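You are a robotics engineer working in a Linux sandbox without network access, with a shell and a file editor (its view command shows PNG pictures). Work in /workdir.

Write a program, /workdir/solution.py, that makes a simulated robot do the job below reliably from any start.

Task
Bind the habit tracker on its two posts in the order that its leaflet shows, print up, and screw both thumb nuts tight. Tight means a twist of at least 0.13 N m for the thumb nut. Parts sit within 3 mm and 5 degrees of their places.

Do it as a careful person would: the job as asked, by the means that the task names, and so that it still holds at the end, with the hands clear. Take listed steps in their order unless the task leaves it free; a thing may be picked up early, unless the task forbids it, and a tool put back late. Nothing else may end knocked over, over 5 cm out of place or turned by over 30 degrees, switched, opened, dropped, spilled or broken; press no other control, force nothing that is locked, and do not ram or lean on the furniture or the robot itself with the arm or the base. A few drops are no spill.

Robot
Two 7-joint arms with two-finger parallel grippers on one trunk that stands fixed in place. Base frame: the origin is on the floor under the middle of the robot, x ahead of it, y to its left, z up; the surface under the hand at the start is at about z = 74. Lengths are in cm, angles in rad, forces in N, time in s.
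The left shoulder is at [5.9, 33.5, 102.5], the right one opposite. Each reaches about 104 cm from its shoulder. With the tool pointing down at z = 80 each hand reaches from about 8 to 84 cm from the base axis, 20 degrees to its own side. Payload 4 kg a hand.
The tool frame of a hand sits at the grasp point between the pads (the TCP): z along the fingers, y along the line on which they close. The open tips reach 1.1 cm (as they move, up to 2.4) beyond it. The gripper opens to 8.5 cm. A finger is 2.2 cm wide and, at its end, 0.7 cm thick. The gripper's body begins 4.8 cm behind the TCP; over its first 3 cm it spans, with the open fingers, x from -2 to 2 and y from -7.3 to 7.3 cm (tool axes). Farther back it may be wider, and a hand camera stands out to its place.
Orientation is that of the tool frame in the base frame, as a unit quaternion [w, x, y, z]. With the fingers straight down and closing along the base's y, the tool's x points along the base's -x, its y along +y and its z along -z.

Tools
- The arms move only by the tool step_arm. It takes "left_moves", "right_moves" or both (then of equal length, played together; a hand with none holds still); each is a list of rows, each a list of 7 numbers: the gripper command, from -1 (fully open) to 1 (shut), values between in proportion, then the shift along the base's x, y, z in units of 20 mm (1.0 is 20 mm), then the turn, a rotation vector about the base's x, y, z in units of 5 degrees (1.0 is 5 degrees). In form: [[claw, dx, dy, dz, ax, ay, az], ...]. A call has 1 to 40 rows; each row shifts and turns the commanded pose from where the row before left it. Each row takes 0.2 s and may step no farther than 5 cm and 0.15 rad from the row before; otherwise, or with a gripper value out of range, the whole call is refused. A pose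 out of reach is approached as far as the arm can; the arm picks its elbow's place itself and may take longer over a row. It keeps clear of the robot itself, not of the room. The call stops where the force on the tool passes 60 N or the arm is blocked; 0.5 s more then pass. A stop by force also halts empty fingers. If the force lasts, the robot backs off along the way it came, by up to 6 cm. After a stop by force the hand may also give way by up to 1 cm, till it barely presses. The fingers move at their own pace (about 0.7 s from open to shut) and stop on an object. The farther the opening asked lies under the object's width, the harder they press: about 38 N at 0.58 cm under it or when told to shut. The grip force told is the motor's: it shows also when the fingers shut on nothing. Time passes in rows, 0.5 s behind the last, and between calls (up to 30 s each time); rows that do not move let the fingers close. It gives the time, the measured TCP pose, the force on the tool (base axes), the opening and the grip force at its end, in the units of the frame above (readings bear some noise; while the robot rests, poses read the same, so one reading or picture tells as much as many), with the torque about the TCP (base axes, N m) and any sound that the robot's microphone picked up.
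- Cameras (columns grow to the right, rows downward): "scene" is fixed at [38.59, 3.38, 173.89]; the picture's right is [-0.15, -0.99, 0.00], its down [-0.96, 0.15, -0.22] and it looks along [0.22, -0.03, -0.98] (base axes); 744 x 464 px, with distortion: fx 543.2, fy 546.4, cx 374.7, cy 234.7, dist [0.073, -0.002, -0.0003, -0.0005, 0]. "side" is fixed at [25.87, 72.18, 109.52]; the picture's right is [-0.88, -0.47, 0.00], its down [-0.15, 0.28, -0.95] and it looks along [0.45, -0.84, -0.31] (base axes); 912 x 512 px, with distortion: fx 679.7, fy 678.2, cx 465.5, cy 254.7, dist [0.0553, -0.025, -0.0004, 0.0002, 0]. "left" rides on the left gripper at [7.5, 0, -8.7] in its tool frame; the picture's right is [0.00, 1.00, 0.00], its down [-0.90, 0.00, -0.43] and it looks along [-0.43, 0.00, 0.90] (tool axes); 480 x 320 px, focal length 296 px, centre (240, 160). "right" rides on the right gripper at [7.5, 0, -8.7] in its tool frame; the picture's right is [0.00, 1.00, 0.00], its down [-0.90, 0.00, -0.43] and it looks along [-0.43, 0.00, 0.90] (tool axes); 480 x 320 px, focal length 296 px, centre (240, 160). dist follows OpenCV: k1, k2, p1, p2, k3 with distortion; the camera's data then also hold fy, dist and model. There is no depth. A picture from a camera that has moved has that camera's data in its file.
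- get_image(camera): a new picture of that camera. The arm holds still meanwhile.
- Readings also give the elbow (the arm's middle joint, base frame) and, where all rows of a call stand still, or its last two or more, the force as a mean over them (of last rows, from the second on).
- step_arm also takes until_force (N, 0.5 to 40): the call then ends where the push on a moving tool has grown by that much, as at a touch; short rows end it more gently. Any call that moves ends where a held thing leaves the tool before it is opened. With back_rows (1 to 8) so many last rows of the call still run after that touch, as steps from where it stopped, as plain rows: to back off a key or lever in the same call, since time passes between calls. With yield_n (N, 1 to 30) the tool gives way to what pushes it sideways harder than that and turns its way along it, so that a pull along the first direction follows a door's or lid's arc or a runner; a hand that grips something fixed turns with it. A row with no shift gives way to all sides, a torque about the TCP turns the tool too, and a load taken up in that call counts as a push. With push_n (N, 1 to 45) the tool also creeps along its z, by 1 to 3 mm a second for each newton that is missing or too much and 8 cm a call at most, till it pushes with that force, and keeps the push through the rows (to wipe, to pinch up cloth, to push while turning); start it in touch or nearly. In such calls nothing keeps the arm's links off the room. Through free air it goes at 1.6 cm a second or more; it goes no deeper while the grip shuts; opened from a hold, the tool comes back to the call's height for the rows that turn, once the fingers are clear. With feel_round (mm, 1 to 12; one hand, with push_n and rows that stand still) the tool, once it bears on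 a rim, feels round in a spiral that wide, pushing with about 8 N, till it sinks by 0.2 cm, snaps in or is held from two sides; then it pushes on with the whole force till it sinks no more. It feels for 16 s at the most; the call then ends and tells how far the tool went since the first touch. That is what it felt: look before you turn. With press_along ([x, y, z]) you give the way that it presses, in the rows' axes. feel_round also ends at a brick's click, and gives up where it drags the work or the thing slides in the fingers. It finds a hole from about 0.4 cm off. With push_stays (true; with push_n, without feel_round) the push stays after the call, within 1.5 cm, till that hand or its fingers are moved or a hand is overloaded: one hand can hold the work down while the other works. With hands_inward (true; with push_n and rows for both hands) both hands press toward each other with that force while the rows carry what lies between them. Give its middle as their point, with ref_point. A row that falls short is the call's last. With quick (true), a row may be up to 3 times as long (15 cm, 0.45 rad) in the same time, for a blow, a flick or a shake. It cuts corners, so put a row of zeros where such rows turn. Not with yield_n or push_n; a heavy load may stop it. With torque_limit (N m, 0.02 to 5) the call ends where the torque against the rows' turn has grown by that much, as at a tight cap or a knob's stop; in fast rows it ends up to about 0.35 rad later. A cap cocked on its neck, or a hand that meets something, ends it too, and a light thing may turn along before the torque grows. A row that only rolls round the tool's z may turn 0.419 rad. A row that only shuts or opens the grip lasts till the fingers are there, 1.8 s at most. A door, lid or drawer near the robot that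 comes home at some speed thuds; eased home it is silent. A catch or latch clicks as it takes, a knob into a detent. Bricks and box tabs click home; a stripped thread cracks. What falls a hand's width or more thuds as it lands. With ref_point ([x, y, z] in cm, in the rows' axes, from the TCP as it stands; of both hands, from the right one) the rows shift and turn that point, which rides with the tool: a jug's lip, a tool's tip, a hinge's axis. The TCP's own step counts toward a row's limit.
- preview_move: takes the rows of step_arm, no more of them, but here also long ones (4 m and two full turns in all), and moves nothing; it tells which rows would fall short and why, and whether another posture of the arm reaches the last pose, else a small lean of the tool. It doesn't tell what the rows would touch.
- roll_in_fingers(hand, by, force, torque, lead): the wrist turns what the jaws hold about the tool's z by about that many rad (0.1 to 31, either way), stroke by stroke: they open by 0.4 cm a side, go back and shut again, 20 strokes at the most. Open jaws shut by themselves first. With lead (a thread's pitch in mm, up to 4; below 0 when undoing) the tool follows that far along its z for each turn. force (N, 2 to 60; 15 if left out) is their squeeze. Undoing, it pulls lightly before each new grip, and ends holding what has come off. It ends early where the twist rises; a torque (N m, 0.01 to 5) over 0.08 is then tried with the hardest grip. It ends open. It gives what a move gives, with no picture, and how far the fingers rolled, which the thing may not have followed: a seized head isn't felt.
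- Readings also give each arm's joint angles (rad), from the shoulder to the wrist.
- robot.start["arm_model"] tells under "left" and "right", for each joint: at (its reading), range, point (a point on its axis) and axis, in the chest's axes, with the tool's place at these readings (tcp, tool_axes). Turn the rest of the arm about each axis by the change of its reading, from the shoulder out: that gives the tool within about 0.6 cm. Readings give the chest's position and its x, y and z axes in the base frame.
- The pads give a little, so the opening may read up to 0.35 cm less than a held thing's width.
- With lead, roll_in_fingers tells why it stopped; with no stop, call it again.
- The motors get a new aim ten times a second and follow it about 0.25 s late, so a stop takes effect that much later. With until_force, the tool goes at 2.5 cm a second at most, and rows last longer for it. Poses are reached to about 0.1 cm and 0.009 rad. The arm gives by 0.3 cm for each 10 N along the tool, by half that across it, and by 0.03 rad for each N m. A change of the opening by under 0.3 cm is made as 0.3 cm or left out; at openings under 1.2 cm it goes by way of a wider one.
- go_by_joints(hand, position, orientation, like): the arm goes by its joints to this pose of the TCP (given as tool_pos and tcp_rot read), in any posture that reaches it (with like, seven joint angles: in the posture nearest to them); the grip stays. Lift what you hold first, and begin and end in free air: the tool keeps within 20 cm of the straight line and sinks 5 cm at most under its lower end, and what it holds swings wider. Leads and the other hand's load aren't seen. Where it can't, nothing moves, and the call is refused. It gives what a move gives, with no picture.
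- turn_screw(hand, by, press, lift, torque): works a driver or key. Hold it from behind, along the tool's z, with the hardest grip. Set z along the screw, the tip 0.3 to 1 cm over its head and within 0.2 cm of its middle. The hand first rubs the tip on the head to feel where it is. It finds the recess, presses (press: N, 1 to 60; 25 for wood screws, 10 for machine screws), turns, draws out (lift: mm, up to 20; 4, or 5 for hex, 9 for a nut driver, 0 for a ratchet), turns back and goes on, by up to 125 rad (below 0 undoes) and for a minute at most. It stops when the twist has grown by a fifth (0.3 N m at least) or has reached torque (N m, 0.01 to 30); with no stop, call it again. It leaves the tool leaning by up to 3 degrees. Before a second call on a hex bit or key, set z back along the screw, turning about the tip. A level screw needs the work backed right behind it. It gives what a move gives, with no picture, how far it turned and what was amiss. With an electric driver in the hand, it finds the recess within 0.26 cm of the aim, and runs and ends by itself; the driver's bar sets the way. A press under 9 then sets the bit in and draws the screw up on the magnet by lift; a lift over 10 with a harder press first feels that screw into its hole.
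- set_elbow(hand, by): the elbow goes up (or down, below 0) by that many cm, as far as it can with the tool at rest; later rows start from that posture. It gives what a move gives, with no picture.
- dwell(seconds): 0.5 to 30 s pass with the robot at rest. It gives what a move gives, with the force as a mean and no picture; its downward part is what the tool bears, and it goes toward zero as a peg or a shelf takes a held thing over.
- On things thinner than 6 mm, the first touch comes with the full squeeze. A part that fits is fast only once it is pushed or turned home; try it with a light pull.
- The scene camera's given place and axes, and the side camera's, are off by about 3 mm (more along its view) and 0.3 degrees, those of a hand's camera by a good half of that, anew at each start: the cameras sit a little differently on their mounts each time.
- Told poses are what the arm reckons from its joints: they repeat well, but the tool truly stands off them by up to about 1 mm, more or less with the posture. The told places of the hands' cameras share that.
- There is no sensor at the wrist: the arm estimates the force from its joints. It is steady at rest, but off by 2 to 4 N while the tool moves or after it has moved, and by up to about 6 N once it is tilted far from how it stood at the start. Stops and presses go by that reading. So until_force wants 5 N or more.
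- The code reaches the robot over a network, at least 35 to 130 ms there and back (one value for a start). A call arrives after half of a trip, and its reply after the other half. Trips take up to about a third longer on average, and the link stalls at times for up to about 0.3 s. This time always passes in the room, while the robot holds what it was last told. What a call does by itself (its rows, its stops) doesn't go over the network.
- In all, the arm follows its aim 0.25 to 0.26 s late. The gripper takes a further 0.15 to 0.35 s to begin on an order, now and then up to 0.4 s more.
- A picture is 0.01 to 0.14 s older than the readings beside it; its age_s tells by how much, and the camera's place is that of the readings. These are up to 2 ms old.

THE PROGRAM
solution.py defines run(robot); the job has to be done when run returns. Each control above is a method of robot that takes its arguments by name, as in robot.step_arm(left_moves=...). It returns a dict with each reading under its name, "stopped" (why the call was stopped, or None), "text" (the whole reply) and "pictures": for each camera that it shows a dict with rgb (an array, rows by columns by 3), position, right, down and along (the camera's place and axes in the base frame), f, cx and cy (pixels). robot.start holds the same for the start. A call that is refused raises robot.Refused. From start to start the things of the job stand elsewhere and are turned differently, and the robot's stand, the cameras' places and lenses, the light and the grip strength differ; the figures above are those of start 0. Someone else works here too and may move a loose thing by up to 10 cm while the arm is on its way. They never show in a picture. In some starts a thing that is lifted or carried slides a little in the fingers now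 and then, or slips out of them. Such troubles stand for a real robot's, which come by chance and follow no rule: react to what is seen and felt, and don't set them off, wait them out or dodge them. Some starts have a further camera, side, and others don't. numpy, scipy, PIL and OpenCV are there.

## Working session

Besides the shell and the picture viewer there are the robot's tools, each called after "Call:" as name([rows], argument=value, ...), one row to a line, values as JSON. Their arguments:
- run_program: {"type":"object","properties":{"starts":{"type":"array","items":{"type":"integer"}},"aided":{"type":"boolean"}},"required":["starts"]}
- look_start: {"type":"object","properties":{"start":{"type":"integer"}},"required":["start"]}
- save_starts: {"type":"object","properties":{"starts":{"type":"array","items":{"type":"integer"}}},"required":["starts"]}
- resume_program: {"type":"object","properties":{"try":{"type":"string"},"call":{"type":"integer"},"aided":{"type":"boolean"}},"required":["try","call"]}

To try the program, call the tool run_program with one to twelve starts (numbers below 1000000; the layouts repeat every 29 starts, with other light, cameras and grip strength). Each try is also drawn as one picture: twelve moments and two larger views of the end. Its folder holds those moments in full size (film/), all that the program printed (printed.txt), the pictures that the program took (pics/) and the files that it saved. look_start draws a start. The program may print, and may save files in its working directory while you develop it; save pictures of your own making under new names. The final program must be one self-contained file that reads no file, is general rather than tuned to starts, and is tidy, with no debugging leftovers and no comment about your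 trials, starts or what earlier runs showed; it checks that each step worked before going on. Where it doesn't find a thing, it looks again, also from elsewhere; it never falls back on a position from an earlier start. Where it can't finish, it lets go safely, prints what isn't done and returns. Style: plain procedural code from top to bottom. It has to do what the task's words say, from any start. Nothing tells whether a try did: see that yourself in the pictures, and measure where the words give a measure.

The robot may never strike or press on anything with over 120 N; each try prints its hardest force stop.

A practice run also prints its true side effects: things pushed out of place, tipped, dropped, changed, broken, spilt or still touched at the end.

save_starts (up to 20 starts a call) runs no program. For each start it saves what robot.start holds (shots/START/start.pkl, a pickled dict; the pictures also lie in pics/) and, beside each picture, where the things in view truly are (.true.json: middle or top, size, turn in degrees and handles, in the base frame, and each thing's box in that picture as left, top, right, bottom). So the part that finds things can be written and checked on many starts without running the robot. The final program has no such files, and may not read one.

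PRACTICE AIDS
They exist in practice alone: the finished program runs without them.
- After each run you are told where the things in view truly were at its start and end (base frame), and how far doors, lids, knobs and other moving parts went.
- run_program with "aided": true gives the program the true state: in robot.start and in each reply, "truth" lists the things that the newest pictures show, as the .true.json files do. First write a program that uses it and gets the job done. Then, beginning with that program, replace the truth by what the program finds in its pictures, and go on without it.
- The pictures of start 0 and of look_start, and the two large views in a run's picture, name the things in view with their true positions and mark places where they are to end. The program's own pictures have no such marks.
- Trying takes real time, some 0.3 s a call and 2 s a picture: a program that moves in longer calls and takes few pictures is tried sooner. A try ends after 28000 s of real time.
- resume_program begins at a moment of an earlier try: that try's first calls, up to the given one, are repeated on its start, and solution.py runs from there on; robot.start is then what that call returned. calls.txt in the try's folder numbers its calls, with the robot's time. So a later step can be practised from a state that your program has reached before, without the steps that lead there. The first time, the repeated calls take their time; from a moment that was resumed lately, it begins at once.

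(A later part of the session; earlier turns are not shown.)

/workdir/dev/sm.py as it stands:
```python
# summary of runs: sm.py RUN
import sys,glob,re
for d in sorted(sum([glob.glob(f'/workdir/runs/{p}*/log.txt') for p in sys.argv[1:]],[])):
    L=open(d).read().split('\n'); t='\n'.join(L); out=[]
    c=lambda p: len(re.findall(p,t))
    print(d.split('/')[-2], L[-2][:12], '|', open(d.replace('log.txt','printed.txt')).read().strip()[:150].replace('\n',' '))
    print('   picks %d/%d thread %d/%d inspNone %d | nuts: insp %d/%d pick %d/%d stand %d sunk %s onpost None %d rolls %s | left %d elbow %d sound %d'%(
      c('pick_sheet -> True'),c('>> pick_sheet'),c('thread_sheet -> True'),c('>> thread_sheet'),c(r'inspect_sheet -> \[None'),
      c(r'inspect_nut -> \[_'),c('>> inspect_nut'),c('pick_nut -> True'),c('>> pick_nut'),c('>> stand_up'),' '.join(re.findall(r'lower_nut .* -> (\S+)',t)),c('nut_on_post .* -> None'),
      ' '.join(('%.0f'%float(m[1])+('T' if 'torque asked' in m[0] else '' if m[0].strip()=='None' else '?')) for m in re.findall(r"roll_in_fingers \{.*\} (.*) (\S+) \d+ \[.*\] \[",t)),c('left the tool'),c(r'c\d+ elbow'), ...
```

Call:
run_program(starts=[25,16,3,5,6,7,8,9,10,11,12,14], aided=true)

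```text
start 25: the program ran to its end; ended at 2373 s after 1437 calls; force stops 0; side effects: none; picture: runs/018_start25/film.png
truly, at the start (base frame, cm): blue page block middle [67.8, 18.6, 75.9], turned -90.0 degrees; blue tab card middle [59.0, -23.8, 75.7], turned -90.0 degrees; orange page block middle [50.2, 18.6, 75.9], turned -90.0 degrees; orange tab card middle [76.6, -23.8, 75.7], turned -90.0 degrees; yellow page block middle [76.6, 18.6, 75.9], turned -90.0 degrees; yellow tab card middle [50.2, -23.8, 75.7], turned -90.0 degrees; green page block middle [59.0, 18.6, 75.9], turned -90.0 degrees; green tab card middle [67.8, -23.8, 75.7], turned -90.0 degrees; starry front cover middle [50.9, -2.4, 75.7], turned -90.0 degrees; spine bar middle [58.4, -2.4, 75.7], turned -90.0 degrees; thumb nut middle [61.9, 8.5, 75.4], turned 175.0 degrees; thumb nut middle [81.6, 6.7, 74.9], turned -92.0 degrees; binding project board middle [63.4, -2.4, 74.8], turned -90.0 degrees; tracker back cover middle [67.9, -2.4, 77.3], turned -90.0 degrees
truly, at the end (base frame, cm): blue page block middle [67.9, -2.5, 75.4], turned -90.0 degrees; blue tab card middle [68.0, -2.9, 75.8], turned -90.0 degrees; orange page block middle [67.9, -2.5, 76.2], turned -90.0 degrees; orange tab card middle [67.9, -2.8, 76.6], turned -90.0 degrees; yellow page block middle [68.0, -2.4, 77.0], turned -90.0 degrees; yellow tab card middle [67.8, -2.9, 77.4], turned -90.0 degrees; green page block middle [68.0, -2.6, 77.8], turned -90.0 degrees; green tab card middle [68.0, -2.8, 78.2], turned -90.0 degrees; starry front cover middle [68.0, -2.4, 78.4], turned -90.0 degrees; spine bar middle [70.1, -2.4, 78.7], turned -90.0 degrees; thumb nut middle [69.9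, -7.5, 79.5], turned -158.0 degrees; thumb nut middle [58.6, 11.0, 75.4], turned 177.0 degrees; binding project board middle [63.4, -2.4, 74.8], turned -90.0 degrees; tracker back cover middle [67.9, -2.5, 77.3], turned -90.0 degrees
Stopped: a thumb nut would not go onto its post. Not done: tighten the second thumb nut.

start 16: the program ran to its end; ended at 874 s after 354 calls; force stops 0; side effects: none; picture: runs/018_start16/film.png
truly, at the start (base frame, cm): blue page block middle [67.8, 13.6, 75.9], turned -90.0 degrees; blue tab card middle [59.0, -28.8, 75.7], turned -90.0 degrees; orange page block middle [50.2, 13.6, 75.9], turned -90.0 degrees; orange tab card middle [76.6, -28.8, 75.7], turned -90.0 degrees; yellow page block middle [76.6, 13.6, 75.9], turned -90.0 degrees; yellow tab card middle [50.2, -28.8, 75.7], turned -90.0 degrees; green page block middle [59.0, 13.6, 75.9], turned -90.0 degrees; green tab card middle [67.8, -28.8, 75.7], turned -90.0 degrees; starry front cover middle [50.9, -7.4, 75.7], turned -90.0 degrees; spine bar middle [58.4, -7.4, 75.7], turned -90.0 degrees; thumb nut middle [62.5, -4.0, 75.4], turned -68.0 degrees; thumb nut middle [85.7, -36.6, 74.6], turned -105.0 degrees; binding project board middle [63.4, -7.4, 74.8], turned -90.0 degrees; tracker back cover middle [67.9, -7.4, 77.3], turned -90.0 degrees
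truly, at the end (base frame, cm): blue page block middle [67.8, -7.3, 75.4], turned -90.0 degrees; blue tab card middle [67.9, -7.7, 75.8], turned -90.0 degrees; orange page block middle [67.9, -7.3, 76.2], turned -90.0 degrees; orange tab card middle [67.9, -7.7, 76.6], turned -91.0 degrees; yellow page block middle [67.7, -7.3, 77.0], turned -90.0 degrees; yellow tab card middle [67.8, -7.8, 77.4], turned -90.0 degrees; green page block middle [67.9, -7.3, 77.8], turned -90.0 degrees; green tab card middle [67.9, -7.7, 78.2], turned -90.0 degrees; starry front cover middle [67.9, -7.2, 78.4], turned -90.0 degrees; spine bar middle [69.8, -7.3, 78.7], turned -90.0 degrees; thumb nut middle [69.9, -12.3, 79.5], turned -76.0 degrees; thumb nut middle [69.8, -2.3, 79.5], turned -79.0 degrees; binding project board middle [63.4, -7.4, 74.8], turned -90.0 degrees; tracker back cover middle [67.8, -7.3, 77.3], turned -90.0 degrees
The habit tracker is bound and both thumb nuts are tight.

start 3: the program ran to its end; ended at 841 s after 338 calls; force stops 0; side effects: none; picture: runs/018_start3/film.png
truly, at the start (base frame, cm): blue page block middle [67.8, 18.6, 75.9], turned -90.0 degrees; blue tab card middle [59.0, -23.8, 75.7], turned -90.0 degrees; orange page block middle [50.2, 18.6, 75.9], turned -90.0 degrees; orange tab card middle [76.6, -23.8, 75.7], turned -90.0 degrees; yellow page block middle [76.6, 18.6, 75.9], turned -90.0 degrees; yellow tab card middle [50.2, -23.8, 75.7], turned -90.0 degrees; green page block middle [59.0, 18.6, 75.9], turned -90.0 degrees; green tab card middle [67.8, -23.8, 75.7], turned -90.0 degrees; starry front cover middle [50.9, -2.4, 75.7], turned -90.0 degrees; spine bar middle [58.4, -2.4,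 75.7], turned -90.0 degrees; thumb nut middle [73.8, 6.5, 75.4], turned 122.0 degrees; thumb nut middle [77.2, -11.6, 75.4], turned -146.0 degrees; binding project board middle [63.4, -2.4, 74.8], turned -90.0 degrees; tracker back cover middle [67.9, -2.4, 77.3], turned -90.0 degrees
truly, at the end (base frame, cm): blue page block middle [67.9, -2.5, 75.4], turned -90.0 degrees; blue tab card middle [67.9, -2.8, 75.8], turned -90.0 degrees; orange page block middle [67.8, -2.5, 76.2], turned -89.0 degrees; orange tab card middle [67.9, -2.8, 76.6], turned -90.0 degrees; yellow page block middle [67.8, -2.6, 77.0], turned -90.0 degrees; yellow tab card middle [67.9, -2.9, 77.4], turned -90.0 degrees; green page block middle [67.9, -2.5, 77.8], turned -89.0 degrees; green tab card middle [67.9, -2.9, 78.2], turned -90.0 degrees; starry front cover middle [67.9, -2.4, 78.4], turned -90.0 degrees; spine bar middle [69.9, -2.3, 78.7], turned -90.0 degrees; thumb nut middle [69.9, 2.6, 79.5], turned 102.0 degrees; thumb nut middle [69.9, -7.4, 79.5], turned 176.0 degrees; binding project board middle [63.4, -2.4, 74.8], turned -90.0 degrees; tracker back cover middle [67.9, -2.4, 77.3], turned -90.0 degrees
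The habit tracker is bound and both thumb nuts are tight.

start 5: the program ran to its end; ended at 844 s after 348 calls; force stops 0; side effects: none; picture: runs/018_start5/film.png
truly, at the start (base frame, cm): blue page block middle [62.8, 18.6, 75.9], turned -90.0 degrees; blue tab card middle [54.0, -23.8, 75.7], turned -90.0 degrees; orange page block middle [45.2, 18.6, 75.9], turned -90.0 degrees; orange tab card middle [71.6, -23.8, 75.7], turned -90.0 degrees; yellow page block middle [71.6, 18.6, 75.9], turned -90.0 degrees; yellow tab card middle [45.2, -23.8, 75.7], turned -90.0 degrees; green page block middle [54.0, 18.6, 75.9], turned -90.0 degrees; green tab card middle [62.8, -23.8, 75.7], turned -90.0 degrees; starry front cover middle [45.9, -2.4, 75.7], turned -90.0 degrees; spine bar middle [53.4, -2.4, 75.7], turned -90.0 degrees; thumb nut middle [66.7, 8.5, 75.4], turned 138.0 degrees; thumb nut middle [74.7, -2.5, 75.4], turned 151.0 degrees; binding project board middle [58.4, -2.4, 74.8], turned -90.0 degrees; tracker back cover middle [62.9, -2.4, 77.3], turned -90.0 degrees
truly, at the end (base frame, cm): blue page block middle [62.8, -2.6, 75.4], turned -90.0 degrees; blue tab card middle [62.8, -2.9, 75.8], turned -91.0 degrees; orange page block middle [62.9, -2.5, 76.2], turned -90.0 degrees; orange tab card middle [62.9, -2.8, 76.6], turned -91.0 degrees; yellow page block middle [62.8, -2.6, 77.0], turned -90.0 degrees; yellow tab card middle [62.9, -2.8, 77.4], turned -91.0 degrees; green page block middle [62.8, -2.5, 77.8], turned -90.0 degrees; green tab card middle [62.9, -2.8, 78.2], turned -91.0 degrees; starry front cover middle [62.8, -2.3, 78.4], turned -91.0 degrees; spine bar middle [64.8, -2.4, 78.7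], turned -90.0 degrees; thumb nut middle [64.9, -7.5, 79.5], turned -148.0 degrees; thumb nut middle [64.9, 2.5, 79.5], turned 129.0 degrees; binding project board middle [58.4, -2.4, 74.8], turned -90.0 degrees; tracker back cover middle [62.9, -2.5, 77.3], turned -90.0 degrees
The habit tracker is bound and both thumb nuts are tight.

start 6: the program ran to its end; ended at 893 s after 357 calls; force stops 0; side effects: none; picture: runs/018_start6/film.png
truly, at the start (base frame, cm): blue page block middle [67.8, 18.6, 75.9], turned -90.0 degrees; blue tab card middle [59.0, -23.8, 75.7], turned -90.0 degrees; orange page block middle [50.2, 18.6, 75.9], turned -90.0 degrees; orange tab card middle [76.6, -23.8, 75.7], turned -90.0 degrees; yellow page block middle [76.6, 18.6, 75.9], turned -90.0 degrees; yellow tab card middle [50.2, -23.8, 75.7], turned -90.0 degrees; green page block middle [59.0, 18.6, 75.9], turned -90.0 degrees; green tab card middle [67.8, -23.8, 75.7], turned -90.0 degrees; starry front cover middle [50.9, -2.4, 75.7], turned -90.0 degrees; spine bar middle [58.4, -2.4, 75.7], turned -90.0 degrees; thumb nut middle [73.6, 3.2, 75.4], turned -80.0 degrees; thumb nut middle [79.4, 2.9, 75.4], turned -52.0 degrees; binding project board middle [63.4, -2.4, 74.8], turned -90.0 degrees; tracker back cover middle [67.9, -2.4, 77.3], turned -90.0 degrees
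truly, at the end (base frame, cm): blue page block middle [68.0, -2.4, 75.4], turned -90.0 degrees; blue tab card middle [67.9, -2.8, 75.8], turned -90.0 degrees; orange page block middle [67.9, -2.5, 76.2], turned -90.0 degrees; orange tab card middle [67.9, -2.9, 76.6], turned -90.0 degrees; yellow page block middle [68.0, -2.5, 77.0], turned -90.0 degrees; yellow tab card middle [68.0, -3.0, 77.4], turned -90.0 degrees; green page block middle [68.0, -2.4, 77.8], turned -90.0 degrees; green tab card middle [67.9, -2.9, 78.2], turned -90.0 degrees; starry front cover middle [67.9, -2.4, 78.4], turned -90.0 degrees; spine bar middle [70.0, -2.5, 78.7], turned -90.0 degrees; thumb nut middle [70.0, -7.4, 79.5], turned -86.0 degrees; thumb nut middle [69.9, 2.6, 79.5], turned -44.0 degrees; binding project board middle [63.4, -2.4, 74.8], turned -90.0 degrees; tracker back cover middle [67.9, -2.5, 77.3], turned -90.0 degrees
The habit tracker is bound and both thumb nuts are tight.

start 7: the program ran to its end; ended at 853 s after 349 calls; force stops 0; side effects: none; picture: runs/018_start7/film.png
truly, at the start (base frame, cm): blue page block middle [62.8, 18.6, 75.9], turned -90.0 degrees; blue tab card middle [54.0, -23.8, 75.7], turned -90.0 degrees; orange page block middle [45.2, 18.6, 75.9], turned -90.0 degrees; orange tab card middle [71.6, -23.8, 75.7], turned -90.0 degrees; yellow page block middle [71.6, 18.6, 75.9], turned -90.0 degrees; yellow tab card middle [45.2, -23.8, 75.7], turned -90.0 degrees; green page block middle [54.0, 18.6, 75.9], turned -90.0 degrees; green tab card middle [62.8, -23.8, 75.7], turned -90.0 degrees; starry front cover middle [45.9, -2.4, 75.7], turned -90.0 degrees; spine bar middle [53.4, -2.4, 75.7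], turned -90.0 degrees; thumb nut middle [57.0, 4.1, 75.4], turned -95.0 degrees; thumb nut middle [73.5, 3.1, 75.4], turned 73.0 degrees; binding project board middle [58.4, -2.4, 74.8], turned -90.0 degrees; tracker back cover middle [62.9, -2.4, 77.3], turned -90.0 degrees
truly, at the end (base frame, cm): blue page block middle [62.9, -2.4, 75.4], turned -90.0 degrees; blue tab card middle [62.9, -2.8, 75.8], turned -91.0 degrees; orange page block middle [62.8, -2.3, 76.2], turned -90.0 degrees; orange tab card middle [62.8, -2.7, 76.6], turned -91.0 degrees; yellow page block middle [62.9, -2.3, 77.0], turned -90.0 degrees; yellow tab card middle [62.9, -2.8, 77.4], turned -90.0 degrees; green page block middle [62.9, -2.4, 77.8], turned -90.0 degrees; green tab card middle [62.9, -2.7, 78.2], turned -91.0 degrees; starry front cover middle [62.9, -2.3, 78.4], turned -91.0 degrees; spine bar middle [64.8, -2.3, 78.7], turned -91.0 degrees; thumb nut middle [64.9, 2.6, 79.5], turned -106.0 degrees; thumb nut middle [64.9, -7.4, 79.5], turned 71.0 degrees; binding project board middle [58.4, -2.4, 74.8], turned -90.0 degrees; tracker back cover middle [62.9, -2.4, 77.3], turned -90.0 degrees
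The habit tracker is bound and both thumb nuts are tight.

start 8: the program ran to its end; ended at 940 s after 370 calls; force stops 0; side effects: none; picture: runs/018_start8/film.png
truly, at the start (base frame, cm): blue page block middle [62.8, 13.6, 75.9], turned -90.0 degrees; blue tab card middle [54.0, -28.8, 75.7], turned -90.0 degrees; orange page block middle [45.2, 13.6, 75.9], turned -90.0 degrees; orange tab card middle [71.6, -28.8, 75.7], turned -90.0 degrees; yellow page block middle [71.6, 13.6, 75.9], turned -90.0 degrees; yellow tab card middle [45.2, -28.8, 75.7], turned -90.0 degrees; green page block middle [54.0, 13.6, 75.9], turned -90.0 degrees; green tab card middle [62.8, -28.8, 75.7], turned -90.0 degrees; starry front cover middle [45.9, -7.4, 75.7], turned -90.0 degrees; spine bar middle [53.4, -7.4, 75.7], turned -90.0 degrees; thumb nut middle [73.4, 3.2, 75.4], turned 161.0 degrees; thumb nut middle [75.1, -5.7, 75.4], turned -77.0 degrees; binding project board middle [58.4, -7.4, 74.8], turned -90.0 degrees; tracker back cover middle [62.9, -7.4, 77.3], turned -90.0 degrees
truly, at the end (base frame, cm): blue page block middle [63.0, -7.3, 75.4], turned -90.0 degrees; blue tab card middle [62.9, -7.9, 75.8], turned -91.0 degrees; orange page block middle [62.9, -7.3, 76.2], turned -90.0 degrees; orange tab card middle [62.9, -7.7, 76.6], turned -91.0 degrees; yellow page block middle [62.9, -7.2, 77.0], turned -91.0 degrees; yellow tab card middle [62.9, -7.8, 77.4], turned -91.0 degrees; green page block middle [62.9, -7.4, 77.8], turned -90.0 degrees; green tab card middle [62.9, -7.7, 78.2], turned -91.0 degrees; starry front cover middle [62.9, -7.3, 78.4], turned -91.0 degrees; spine bar middle [65.0, -7.3, 78.7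], turned -91.0 degrees; thumb nut middle [64.9, -2.4, 79.5], turned 151.0 degrees; thumb nut middle [64.9, -12.4, 79.5], turned -113.0 degrees; binding project board middle [58.4, -7.4, 74.8], turned -90.0 degrees; tracker back cover middle [62.9, -7.4, 77.3], turned -90.0 degrees
The habit tracker is bound and both thumb nuts are tight.

start 9: the program ran to its end; ended at 867 s after 348 calls; force stops 0; side effects: none; picture: runs/018_start9/film.png
truly, at the start (base frame, cm): blue page block middle [62.8, 18.6, 75.9], turned -90.0 degrees; blue tab card middle [54.0, -23.8, 75.7], turned -90.0 degrees; orange page block middle [45.2, 18.6, 75.9], turned -90.0 degrees; orange tab card middle [71.6, -23.8, 75.7], turned -90.0 degrees; yellow page block middle [71.6, 18.6, 75.9], turned -90.0 degrees; yellow tab card middle [45.2, -23.8, 75.7], turned -90.0 degrees; green page block middle [54.0, 18.6, 75.9], turned -90.0 degrees; green tab card middle [62.8, -23.8, 75.7], turned -90.0 degrees; starry front cover middle [45.9, -2.4, 75.7], turned -90.0 degrees; spine bar middle [53.4, -2.4, 75.7], turned -90.0 degrees; thumb nut middle [72.4, 5.3, 75.4], turned 22.0 degrees; thumb nut middle [74.5, -12.0, 75.4], turned -43.0 degrees; binding project board middle [58.4, -2.4, 74.8], turned -90.0 degrees; tracker back cover middle [62.9, -2.4, 77.3], turned -90.0 degrees
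truly, at the end (base frame, cm): blue page block middle [63.0, -2.4, 75.4], turned -90.0 degrees; blue tab card middle [62.9, -2.8, 75.8], turned -91.0 degrees; orange page block middle [62.9, -2.5, 76.2], turned -90.0 degrees; orange tab card middle [62.9, -2.8, 76.6], turned -91.0 degrees; yellow page block middle [62.9, -2.5, 77.0], turned -90.0 degrees; yellow tab card middle [62.9, -2.8, 77.4], turned -91.0 degrees; green page block middle [63.0, -2.5, 77.8], turned -90.0 degrees; green tab card middle [62.9, -2.8, 78.2], turned -91.0 degrees; starry front cover middle [62.9, -2.4, 78.4], turned -90.0 degrees; spine bar middle [64.9, -2.3, 78.7], turned -91.0 degrees; thumb nut middle [64.9, -7.4, 79.5], turned 45.0 degrees; thumb nut middle [64.9, 2.6, 79.5], turned -71.0 degrees; binding project board middle [58.4, -2.4, 74.8], turned -90.0 degrees; tracker back cover middle [62.9, -2.4, 77.3], turned -90.0 degrees
The habit tracker is bound and both thumb nuts are tight.

start 10: the program ran to its end; ended at 844 s after 341 calls; force stops 0; side effects: none; picture: runs/018_start10/film.png
truly, at the start (base frame, cm): blue page block middle [67.8, 18.6, 75.9], turned -90.0 degrees; blue tab card middle [59.0, -23.8, 75.7], turned -90.0 degrees; orange page block middle [50.2, 18.6, 75.9], turned -90.0 degrees; orange tab card middle [76.6, -23.8, 75.7], turned -90.0 degrees; yellow page block middle [76.6, 18.6, 75.9], turned -90.0 degrees; yellow tab card middle [50.2, -23.8, 75.7], turned -90.0 degrees; green page block middle [59.0, 18.6, 75.9], turned -90.0 degrees; green tab card middle [67.8, -23.8, 75.7], turned -90.0 degrees; starry front cover middle [50.9, -2.4, 75.7], turned -90.0 degrees; spine bar middle [58.4, -2.4, 75.7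], turned -90.0 degrees; thumb nut middle [67.5, 8.4, 75.4], turned 119.0 degrees; thumb nut middle [75.7, -10.3, 75.4], turned 40.0 degrees; binding project board middle [63.4, -2.4, 74.8], turned -90.0 degrees; tracker back cover middle [67.9, -2.4, 77.3], turned -90.0 degrees
truly, at the end (base frame, cm): blue page block middle [68.0, -2.4, 75.4], turned -90.0 degrees; blue tab card middle [68.0, -2.7, 75.8], turned -90.0 degrees; orange page block middle [67.9, -2.5, 76.2], turned -89.0 degrees; orange tab card middle [67.9, -2.7, 76.6], turned -90.0 degrees; yellow page block middle [67.9, -2.3, 77.0], turned -90.0 degrees; yellow tab card middle [67.9, -2.7, 77.4], turned -90.0 degrees; green page block middle [67.9, -2.4, 77.8], turned -90.0 degrees; green tab card middle [68.0, -2.7, 78.2], turned -91.0 degrees; starry front cover middle [68.0, -2.3, 78.4], turned -90.0 degrees; spine bar middle [70.0, -2.3, 78.7], turned -91.0 degrees; thumb nut middle [69.9, 2.7, 79.5], turned -175.0 degrees; thumb nut middle [70.0, -7.3, 79.5], turned 22.0 degrees; binding project board middle [63.4, -2.4, 74.8], turned -90.0 degrees; tracker back cover middle [68.0, -2.3, 77.3], turned -90.0 degrees
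The habit tracker is bound and both thumb nuts are tight.

start 11: the program ran to its end; ended at 834 s after 339 calls; force stops 0; side effects: none; picture: runs/018_start11/film.png
truly, at the start (base frame, cm): blue page block middle [67.8, 18.6, 75.9], turned -90.0 degrees; blue tab card middle [59.0, -23.8, 75.7], turned -90.0 degrees; orange page block middle [50.2, 18.6, 75.9], turned -90.0 degrees; orange tab card middle [76.6, -23.8, 75.7], turned -90.0 degrees; yellow page block middle [76.6, 18.6, 75.9], turned -90.0 degrees; yellow tab card middle [50.2, -23.8, 75.7], turned -90.0 degrees; green page block middle [59.0, 18.6, 75.9], turned -90.0 degrees; green tab card middle [67.8, -23.8, 75.7], turned -90.0 degrees; starry front cover middle [50.9, -2.4, 75.7], turned -90.0 degrees; spine bar middle [58.4, -2.4, 75.7], turned -90.0 degrees; thumb nut middle [77.6, 6.0, 75.4], turned 100.0 degrees; thumb nut middle [75.0, -6.6, 75.4], turned -64.0 degrees; binding project board middle [63.4, -2.4, 74.8], turned -90.0 degrees; tracker back cover middle [67.9, -2.4, 77.3], turned -90.0 degrees
truly, at the end (base frame, cm): blue page block middle [67.9, -2.4, 75.4], turned -91.0 degrees; blue tab card middle [67.9, -2.8, 75.8], turned -90.0 degrees; orange page block middle [67.8, -2.4, 76.2], turned -91.0 degrees; orange tab card middle [67.9, -2.7, 76.6], turned -90.0 degrees; yellow page block middle [67.9, -2.4, 77.0], turned -91.0 degrees; yellow tab card middle [67.8, -2.7, 77.4], turned -91.0 degrees; green page block middle [67.9, -2.4, 77.8], turned -91.0 degrees; green tab card middle [67.8, -2.7, 78.2], turned -91.0 degrees; starry front cover middle [67.8, -2.3, 78.4], turned -91.0 degrees; spine bar middle [69.9, -2.3,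 78.7], turned -91.0 degrees; thumb nut middle [69.9, 2.6, 79.5], turned 119.0 degrees; thumb nut middle [69.9, -7.4, 79.5], turned -79.0 degrees; binding project board middle [63.4, -2.4, 74.8], turned -90.0 degrees; tracker back cover middle [67.9, -2.4, 77.3], turned -90.0 degrees
The habit tracker is bound and both thumb nuts are tight.

start 12: the program ran to its end; ended at 1010 s after 391 calls; force stops 0; side effects: none; picture: runs/018_start12/film.png
truly, at the start (base frame, cm): blue page block middle [67.8, 13.6, 75.9], turned -90.0 degrees; blue tab card middle [59.0, -28.8, 75.7], turned -90.0 degrees; orange page block middle [50.2, 13.6, 75.9], turned -90.0 degrees; orange tab card middle [76.6, -28.8, 75.7], turned -90.0 degrees; yellow page block middle [76.6, 13.6, 75.9], turned -90.0 degrees; yellow tab card middle [50.2, -28.8, 75.7], turned -90.0 degrees; green page block middle [59.0, 13.6, 75.9], turned -90.0 degrees; green tab card middle [67.8, -28.8, 75.7], turned -90.0 degrees; starry front cover middle [50.9, -7.4, 75.7], turned -90.0 degrees; spine bar middle [58.4, -7.4, 75.7], turned -90.0 degrees; thumb nut middle [75.2, 3.2, 75.4], turned -95.0 degrees; thumb nut middle [74.6, -16.2, 75.4], turned -17.0 degrees; binding project board middle [63.4, -7.4, 74.8], turned -90.0 degrees; tracker back cover middle [67.9, -7.4, 77.3], turned -90.0 degrees
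truly, at the end (base frame, cm): blue page block middle [67.9, -7.5, 75.4], turned -91.0 degrees; blue tab card middle [68.0, -7.8, 75.8], turned -91.0 degrees; orange page block middle [67.9, -7.4, 76.2], turned -91.0 degrees; orange tab card middle [67.9, -7.9, 76.6], turned -91.0 degrees; yellow page block middle [67.8, -7.5, 77.0], turned -91.0 degrees; yellow tab card middle [67.9, -7.9, 77.4], turned -91.0 degrees; green page block middle [67.9, -7.5, 77.8], turned -90.0 degrees; green tab card middle [67.9, -7.8, 78.2], turned -92.0 degrees; starry front cover middle [67.9, -7.4, 78.4], turned -91.0 degrees; spine bar middle [70.0, -7.5, 78.7], turned -91.0 degrees; thumb nut middle [69.9, -12.5, 79.5], turned -55.0 degrees; thumb nut middle [69.9, -2.5, 79.5], turned -24.0 degrees; binding project board middle [63.4, -7.4, 74.8], turned -90.0 degrees; tracker back cover middle [67.9, -7.4, 77.3], turned -90.0 degrees
The habit tracker is bound and both thumb nuts are tight.

start 14: the program ran to its end; ended at 836 s after 342 calls; force stops 0; side effects: none; picture: runs/018_start14/film.png
truly, at the start (base frame, cm): blue page block middle [67.8, 18.6, 75.9], turned -90.0 degrees; blue tab card middle [59.0, -23.8, 75.7], turned -90.0 degrees; orange page block middle [50.2, 18.6, 75.9], turned -90.0 degrees; orange tab card middle [76.6, -23.8, 75.7], turned -90.0 degrees; yellow page block middle [76.6, 18.6, 75.9], turned -90.0 degrees; yellow tab card middle [50.2, -23.8, 75.7], turned -90.0 degrees; green page block middle [59.0, 18.6, 75.9], turned -90.0 degrees; green tab card middle [67.8, -23.8, 75.7], turned -90.0 degrees; starry front cover middle [50.9, -2.4, 75.7], turned -90.0 degrees; spine bar middle [58.4, -2.4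, 75.7], turned -90.0 degrees; thumb nut middle [62.5, -1.9, 75.4], turned 108.0 degrees; thumb nut middle [74.8, -5.4, 75.4], turned -117.0 degrees; binding project board middle [63.4, -2.4, 74.8], turned -90.0 degrees; tracker back cover middle [67.9, -2.4, 77.3], turned -90.0 degrees
truly, at the end (base frame, cm): blue page block middle [67.9, -2.4, 75.4], turned -90.0 degrees; blue tab card middle [67.9, -2.8, 75.8], turned -90.0 degrees; orange page block middle [67.9, -2.4, 76.2], turned -91.0 degrees; orange tab card middle [67.9, -2.7, 76.6], turned -90.0 degrees; yellow page block middle [67.9, -2.5, 77.0], turned -90.0 degrees; yellow tab card middle [67.9, -2.8, 77.4], turned -91.0 degrees; green page block middle [67.9, -2.4, 77.8], turned -90.0 degrees; green tab card middle [67.9, -2.9, 78.2], turned -91.0 degrees; starry front cover middle [68.0, -2.5, 78.4], turned -91.0 degrees; spine bar middle [70.0, -2.4, 78.7], turned -91.0 degrees; thumb nut middle [69.9, -7.4, 79.5], turned 103.0 degrees; thumb nut middle [69.9, 2.6, 79.5], turned -124.0 degrees; binding project board middle [63.4, -2.4, 74.8], turned -90.0 degrees; tracker back cover middle [67.9, -2.4, 77.3], turned -90.0 degrees
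The habit tracker is bound and both thumb nuts are tight.
```

```bash
cd /workdir/dev && cp core.py core_v2.py && python sm.py 018 | cut -c1-260; grep -n "stand_up\|free_spot\|lower_nut\|seat_nut\|measure_nut_hold" ../runs/018_start25/log.txt | cut -c1-200 | head -40
```

```text
018_start10  843.9 c341  | The habit tracker is bound and both thumb nuts are tight.
   picks 10/10 thread 10/10 inspNone 0 | nuts: insp 2/2 pick 2/2 stand 0 sunk 0.38 0.52 onpost None 0 rolls 17 16 5T 17 16 5T | left 0 elbow 4 sound 0
018_start11  834.0 c339  | The habit tracker is bound and both thumb nuts are tight.
   picks 10/10 thread 10/10 inspNone 0 | nuts: insp 2/2 pick 2/2 stand 0 sunk 0.41 0.49 onpost None 0 rolls 17 16 5T 17 16 4T | left 0 elbow 4 sound 0
018_start12 1010.2 c391  | The habit tracker is bound and both thumb nuts are tight.
   picks 10/10 thread 10/10 inspNone 0 | nuts: insp 2/2 pick 2/2 stand 0 sunk 0.43 0.57 onpost None 3 rolls 17 16 6T 17 16 6T 1T 5T 0T | left 0 elbow 3 sound 0
018_start14  835.9 c342  | The habit tracker is bound and both thumb nuts are tight.
   picks 10/10 thread 10/10 inspNone 0 | nuts: insp 2/2 pick 2/2 stand 0 sunk 0.46 0.47 onpost None 0 rolls 17 16 5T 17 16 5T | left 0 elbow 5 sound 0
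018_start16  873.6 c354  | The habit tracker is bound and both thumb nuts are tight.
   picks 10/10 thread 10/10 inspNone 1 | nuts: insp 2/2 pick 2/2 stand 0 sunk 0.45 0.59 onpost None 0 rolls 17 16 5T 17 16 5T | left 0 elbow 3 sound 0
018_start25 2373.0 c1437 | Stopped: a thumb nut would not go onto its post. Not done: tighten the second thumb nut.
   picks 10/10 thread 10/10 inspNone 0 | nuts: insp 11/11 pick 11/11 stand 1 sunk 0.41 1.07 1.10 1.10 1.19 1.08 1.12 0.01 0.09 1.14 1.04 1.11 1.11 1.08 1.09 0.10 0.04 1.12 1.07 0.09 1.07 1.08 1.09 0.02 0.09 1.12 1.08 1.16 1.14 1.08 1.12 0.10 0.06 1.09 1.09 1.0
018_start3  840.9 c338  | The habit tracker is bound and both thumb nuts are tight.
   picks 10/10 thread 10/10 inspNone 0 | nuts: insp 2/2 pick 2/2 stand 0 sunk 0.44 0.49 onpost None 0 rolls 17 16 5T 17 16 5T | left 0 elbow 4 sound 0
018_start5  843.9 c348  | The habit tracker is bound and both thumb nuts are tight.
   picks 10/10 thread 10/10 inspNone 0 | nuts: insp 2/2 pick 2/2 stand 0 sunk 0.40 0.51 onpost None 0 rolls 17 16 5T 17 16 4T | left 0 elbow 3 sound 0
018_start6  892.8 c357  | The habit tracker is bound and both thumb nuts are tight.
   picks 10/10 thread 10/10 inspNone 2 | nuts: insp 2/2 pick 2/2 stand 0 sunk 0.49 0.50 onpost None 0 rolls 17 16 6T 17 16 5T | left 0 elbow 5 sound 0
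018_start7  852.7 c349  | The habit tracker is bound and both thumb nuts are tight.
   picks 10/10 thread 10/10 inspNone 1 | nuts: insp 2/2 pick 2/2 stand 0 sunk 0.40 0.52 onpost None 0 rolls 17 16 5T 17 16 4T | left 0 elbow 2 sound 0
018_start8  940.4 c370  | The habit tracker is bound and both thumb nuts are tight.
   picks 10/10 thread 10/10 inspNone 4 | nuts: insp 2/2 pick 2/2 stand 0 sunk 0.40 0.48 onpost None 0 rolls 17 16 5T 17 16 5T | left 0 elbow 4 sound 0
018_start9  867.0 c348  | The habit tracker is bound and both thumb nuts are tight.
   picks 10/10 thread 10/10 inspNone 0 | nuts: insp 2/2 pick 2/2 stand 0 sunk 0.42 0.55 onpost None 0 rolls 17 16 5T 17 16 4T | left 0 elbow 4 sound 0
337: 386.2 c259 >> seat_nut left 0 (-0.38 0.00 2.35 h-0.0 t15.0)
343: 395.7 c266    measure_nut_hold left (-0.38 0.00 2.35 h-0.0 t15.0) -> (-0.51 0.00 2.30 h0.2 t15.1)
346: 403.8 c271    lower_nut left (69.33 -7.59 83.00 h0.2 t15.1) -> 0.41
347: 403.8 c271    seat_nut -> [69.83, -7.59, 80.1]
383: 625.0 c300 >> stand_up _ (81.61 6.53 74.95 h0.5 t89.8) []
385: 630.4 c303    free_spot left -> [59.91, 10.64, 74.84]
396: 665.1 c320    stand_up -> None
411: 684.7 c331 >> seat_nut left 1 (-0.38 0.00 2.35 h-0.0 t15.0)
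417: 693.5 c338    measure_nut_hold left (-0.38 0.00 2.35 h-0.0 t15.0) -> (-0.38 -0.00 2.31 h0.2 t15.1)
419: 703.0 c343    lower_nut left (69.49 2.42 83.01 h0.2 t15.1) -> 1.07
425: 712.3 c351    measure_nut_hold left (-0.38 -0.00 2.31 h0.2 t15.1) -> (-0.37 -0.00 2.32 h0.2 t15.1)
427: 722.1 c356    lower_nut left (69.47 2.40 83.01 h0.2 t15.1) -> 1.10
433: 731.2 c364    measure_nut_hold left (-0.37 -0.00 2.32 h0.2 t15.1) -> (-0.38 -0.00 2.31 h0.2 t15.1)
435: 740.7 c369    lower_nut left (69.62 2.40 83.01 h0.2 t15.1) -> 1.10
441: 750.1 c377    measure_nut_hold left (-0.38 -0.00 2.31 h0.2 t15.1) -> (-0.36 0.01 2.35 h0.1 t15.0)
443: 759.6 c382    lower_nut left (69.40 2.42 83.04 h0.1 t15.0) -> 1.19
449: 769.3 c390    measure_nut_hold left (-0.36 0.01 2.35 h0.1 t15.0) -> (-0.37 0.00 2.32 h0.1 t15.2)
451: 778.9 c395    lower_nut left (69.43 2.22 83.02 h0.1 t15.2) -> 1.08
457: 789.9 c403    measure_nut_hold left (-0.37 0.00 2.32 h0.1 t15.2) -> (-0.37 -0.00 2.33 h0.2 t15.1)
459: 799.4 c408    lower_nut left (69.49 2.52 83.03 h0.2 t15.1) -> 1.12
465: 809.0 c416    measure_nut_hold left (-0.37 -0.00 2.33 h0.2 t15.1) -> (-0.39 0.00 2.30 h0.2 t15.4)
469: 818.3 c422    lower_nut left (69.74 2.47 83.00 h0.2 t15.4) -> 0.01
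475: 826.5 c429    measure_nut_hold left (-0.39 0.00 2.30 h0.2 t15.4) -> (-0.38 0.01 2.32 h0.2 t15.6)
479: 836.1 c435    lower_nut left (69.25 2.45 83.02 h0.2 t15.6) -> 0.09
480: 837.5 c436    seat_nut -> None
498: 867.0 c454 >> seat_nut left 1 (-0.38 0.00 2.35 h-0.0 t15.0)
504: 877.1 c461    measure_nut_hold left (-0.38 0.00 2.35 h-0.0 t15.0) -> (-0.47 0.01 2.21 h0.1 t14.7)
506: 886.7 c466    lower_nut left (69.43 2.47 82.91 h0.1 t14.7) -> 1.14
512: 895.9 c474    measure_nut_hold left (-0.47 0.01 2.21 h0.1 t14.7) -> (-0.47 0.01 2.21 h0.0 t14.7)
514: 905.6 c479    lower_nut left (69.42 2.46 82.91 h0.0 t14.7) -> 1.04
520: 915.2 c487    measure_nut_hold left (-0.47 0.01 2.21 h0.0 t14.7) -> (-0.47 0.01 2.22 h0.1 t15.0)
523: 924.5 c492    lower_nut left (69.57 2.48 82.92 h0.1 t15.0) -> 1.11
529: 934.2 c500    measure_nut_hold left (-0.47 0.01 2.22 h0.1 t15.0) -> (-0.48 0.01 2.22 h0.1 t14.9)
531: 944.3 c505    lower_nut left (69.28 2.46 82.91 h0.1 t14.9) -> 1.11
537: 954.7 c513    measure_nut_hold left (-0.48 0.01 2.22 h0.1 t14.9) -> (-0.47 0.01 2.22 h0.1 t14.9)
540: 966.3 c519    lower_nut left (69.35 2.31 82.91 h0.1 t14.9) -> 1.08
546: 976.1 c527    measure_nut_hold left (-0.47 0.01 2.22 h0.1 t14.9) -> (-0.47 0.01 2.22 h0.1 t15.1)
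548: 985.7 c532    lower_nut left (69.38 2.56 82.92 h0.1 t15.1) -> 1.09
554: 995.9 c540    measure_nut_hold left (-0.47 0.01 2.22 h0.1 t15.1) -> (-0.47 0.01 2.22 h0.1 t14.9)
558:1005.8 c546    lower_nut left (69.69 2.51 82.91 h0.1 t14.9) -> 0.10
```

```bash
cd /workdir/dev && sed -n '376,420p' ../runs/018_start25/log.txt | cut -c1-210
```

```text
 622.4 c298    measure_upright_nut [81.2, 7.1, 75.22] 3.00 -> [(81.36 7.39 75.22 h0.0 t0.0) 0.42]
 622.4 c298    measure_lying_nut [81.2, 7.1, 75.22] 3.00 -> [(81.64 6.69 75.46 h-179.6 t89.7) 1.00]
 625.0 c300    look 74 left (75.31 12.04 82.07 h-67.5 t29.8) [([69.9, -7.3, 79.5], 0), ([81.6, 6.7, 74.9], 90)]
 625.0 c300    measure_upright_nut [81.64, 6.69, 75.46] 1.60 -> [(81.23 6.96 75.46 h0.0 t0.0) 0.41]
 625.0 c300    measure_lying_nut [81.64, 6.69, 75.46] 1.60 -> [(81.52 6.59 75.21 h0.5 t89.8) 1.00]
 625.0 c300    meeting_point [[81.64, 6.69, 75.46] [81.52, 6.59, 75.21]] -> [[81.61, 6.53, 74.95] 0.01]
 625.0 c300    inspect_nut -> [_ (81.61 6.53 74.95 h0.5 t89.8)]
 625.0 c300 >> stand_up _ (81.61 6.53 74.95 h0.5 t89.8) []
 630.4 c303    look 75 left (59.96 12.16 87.08 h-90.0 t0.4) [([69.9, -7.3, 79.5], 0), ([81.6, 6.7, 74.9], 90)]
 630.4 c303    free_spot left -> [59.91, 10.64, 74.84]
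 630.4 c303 >> pick_nut left (81.61 6.53 74.95 h0.5 t89.8) (80.47 6.55 76.92 h-1.3 t30.0)
 637.5 c306    grip left 2.80 -> 2.80
 637.5 c307    look 76 left (80.48 6.65 83.34 h-1.2 t30.0) [([69.9, -7.3, 79.5], 0), ([81.6, 6.7, 74.9], 90)]
 637.5 c307    measure_upright_nut [81.61, 6.53, 74.95] 0.80 -> [(81.24 6.33 74.95 h0.0 t0.0) 0.41]
 637.5 c307    measure_lying_nut [81.61, 6.53, 74.95] 0.80 -> [(81.66 6.54 75.46 h-1.6 t89.1) 1.00]
 645.2 c310    grip left 0.00 -> 1.84
 646.2 c311    pick_nut -> True
 659.9 c316 !! move left to (58.50 10.64 74.12 h180.0 t35.0) at (58.46 10.62 77.60 h180.0 t35.2) row 8 (left hand): TOUCH [-1.0, -0.3, -0.2] gap 1.84 elbow [25.5, 8.11, 130.3]
 661.7 c318    grip left 2.80 -> 2.84
 665.1 c320    grip left 8.50 -> 8.48
 665.1 c320    stand_up -> None
 665.1 c320 >> inspect_nut [59.91, 10.64, 75.74]
 669.7 c322    look 77 left (63.37 12.81 85.13 h-89.8 t0.0) [([69.9, -7.3, 79.5], 0), ([59.5, 10.7, 75.4], 180)]
 669.7 c322    measure_upright_nut [59.91, 10.64, 75.74] 3.00 -> [(59.43 10.47 75.74 h0.0 t0.0) 0.92]
 671.8 c324    look 78 left (56.51 12.90 85.12 h-89.8 t0.3) [([69.9, -7.3, 79.5], 0), ([59.5, 10.7, 75.4], 180)]
 671.8 c324    measure_upright_nut [59.43, 10.47, 75.74] 1.60 -> [(59.32 10.47 75.74 h0.0 t0.0) 0.89]
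 671.8 c324    meeting_point [[59.43, 10.47, 75.74] [59.32, 10.47, 75.74]] -> [[59.36, 10.55, 75.43] 0.00]
 671.8 c324    inspect_nut -> [_ (59.36 10.55 75.43 h0.0 t0.0)]
 671.8 c324    plan_nut 1 _ -> [left (59.03 10.74 77.78 h-30.0 t15.0) (-0.38 0.00 2.35 h-0.0 t15.0)]
 671.8 c324 >> pick_nut left (59.36 10.55 75.43 h0.0 t0.0) (59.03 10.74 77.78 h-30.0 t15.0)
 676.2 c326    grip left 2.80 -> 2.80
 676.2 c327    look 79 left (58.98 10.70 83.98 h-29.9 t14.9) [([69.9, -7.3, 79.5], 0), ([59.5, 10.7, 75.4], 180)]
 676.2 c327    measure_upright_nut [59.36, 10.55, 75.43] 0.80 -> [(59.39 10.51 75.43 h0.0 t0.0) 0.87]
 683.6 c330    grip left 0.00 -> 1.80
 684.7 c331    pick_nut -> True
 684.7 c331 >> seat_nut left 1 (-0.38 0.00 2.35 h-0.0 t15.0)
 687.3 c334    look 80 left (67.00 2.36 84.89 h-0.3 t15.0) [([69.9, -7.3, 79.5], 0), ([67.4, 2.6, 82.4], 179)]
 687.3 c334    measure_post [69.8, 2.42, 80.1] -> [[69.87, 2.42, 80.1] 0.95]
 693.5 c337 !! move left to (69.49 -0.58 80.95 h-0.0 t15.0) at (69.46 -0.56 81.89 h0.1 t15.1) row 16 (left hand): TOUCH [-1.1, -0.9, 1.1] gap 1.8 elbow [30.6, 2.2, 117.3]
 693.5 c338    look 81 left (69.42 -0.56 81.91 h0.2 t15.1) [([69.9, -7.4, 79.5], 0), ([69.8, -0.3, 79.5], 180)]
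 693.5 c338    measure_upright_nut [69.81, -0.55, 79.6] 0.70 -> [(69.80 -0.56 79.60 h0.0 t0.0) 0.66]
 693.5 c338    measure_nut_hold left (-0.38 0.00 2.35 h-0.0 t15.0) -> (-0.38 -0.00 2.31 h0.2 t15.1)
 695.9 c341    look 82 left (69.43 2.42 83.74 h0.2 t15.2) [([69.9, -7.4, 79.5], 0), ([69.9, 2.6, 81.3], 180)]
 703.0 c343    lower_nut left (69.49 2.42 83.01 h0.2 t15.1) -> 1.07
 706.1 c347    look 83 left (67.01 2.51 84.76 h0.2 t15.1) [([70.0, -7.4, 79.5], 0), ([67.4, 2.7, 82.3], 180)]
```

```bash
cd /workdir/dev && grep -n "look 6[6-9] \|look 7[0-3] \|look 6[0-5] " ../runs/018_start25/log.txt | cut -c1-170; python vs.py 018_start25 4 1 77:59.4,10.55,75.6,30 78:59.4,10.55,75.6,30 79:59.4,10.55,75.6,40 81:69.8,-.55,79.8,55 62:61.9,8.5,75.6,30 63:61.9,8.5,75.6,30 64:61.9,8.5,75.6,40 66:69.9,-4.5,79.8,55 73:81.6,6.6,74.9,30 74:81.6,6.6,74.9,30 76:81.6,6.6,74.9,40 82:69.9,2.5,81.3,55
```

```text
317: 363.7 c246    look 60 right (70.08 -1.88 83.99 h90.8 t0.4) 
322: 368.7 c248    look 61 scene  [([61.9, 8.5, 75.4], 0), ([81.6, 6.7, 74.9], 90)]
324: 372.4 c250    look 62 left (65.06 11.26 84.77 h-89.9 t0.0) [([61.9, 8.5, 75.4], 0), ([81.6, 6.7, 74.9], 90)]
326: 374.0 c252    look 63 left (58.13 11.29 84.89 h-89.9 t0.0) [([61.9, 8.5, 75.4], 0), ([81.6, 6.7, 74.9], 90)]
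333: 378.5 c255    look 64 left (61.50 8.46 84.11 h-29.9 t14.8) [([61.9, 8.5, 75.4], 0), ([81.6, 6.7, 74.9], 90)]
338: 389.2 c262    look 65 left (66.87 -7.45 84.88 h-0.3 t15.2) [([67.4, -7.3, 82.4], 0), ([81.6, 6.7, 74.9], 90)]
341: 395.7 c266    look 66 left (69.44 -4.65 81.90 h0.2 t15.1) [([70.0, -4.5, 79.4], 0), ([81.6, 6.7, 74.9], 90)]
344: 398.3 c269    look 67 left (69.32 -7.55 83.68 h0.2 t15.1) [([69.9, -7.4, 81.2], 0), ([81.6, 6.7, 74.9], 90)]
351: 416.9 c277    look 68 right (69.78 -7.63 84.48 h-90.4 t0.5) [([69.9, -7.4, 80.1], 0), ([81.6, 6.7, 74.9], 90)]
353: 422.2 c279    look 69 right (69.85 -7.63 84.61 h90.0 t0.0) [([69.9, -7.4, 80.1], 0), ([81.6, 6.7, 74.9], 90)]
362: 606.4 c290    look 70 right (69.91 -7.54 83.85 h-89.9 t0.8) [([69.9, -7.3, 79.5], 0), ([81.6, 6.7, 74.9], 90)]
364: 611.7 c292    look 71 right (69.89 -7.43 83.85 h90.4 t0.0) [([69.9, -7.3, 79.5], 0), ([81.6, 6.7, 74.9], 90)]
373: 616.7 c295    look 72 scene  [([69.9, -7.3, 79.5], 0), ([81.6, 6.7, 74.9], 90)]
375: 622.4 c298    look 73 left (81.84 14.61 82.02 h-67.5 t29.9) [([69.9, -7.3, 79.5], 0), ([81.6, 6.7, 74.9], 90)]
```

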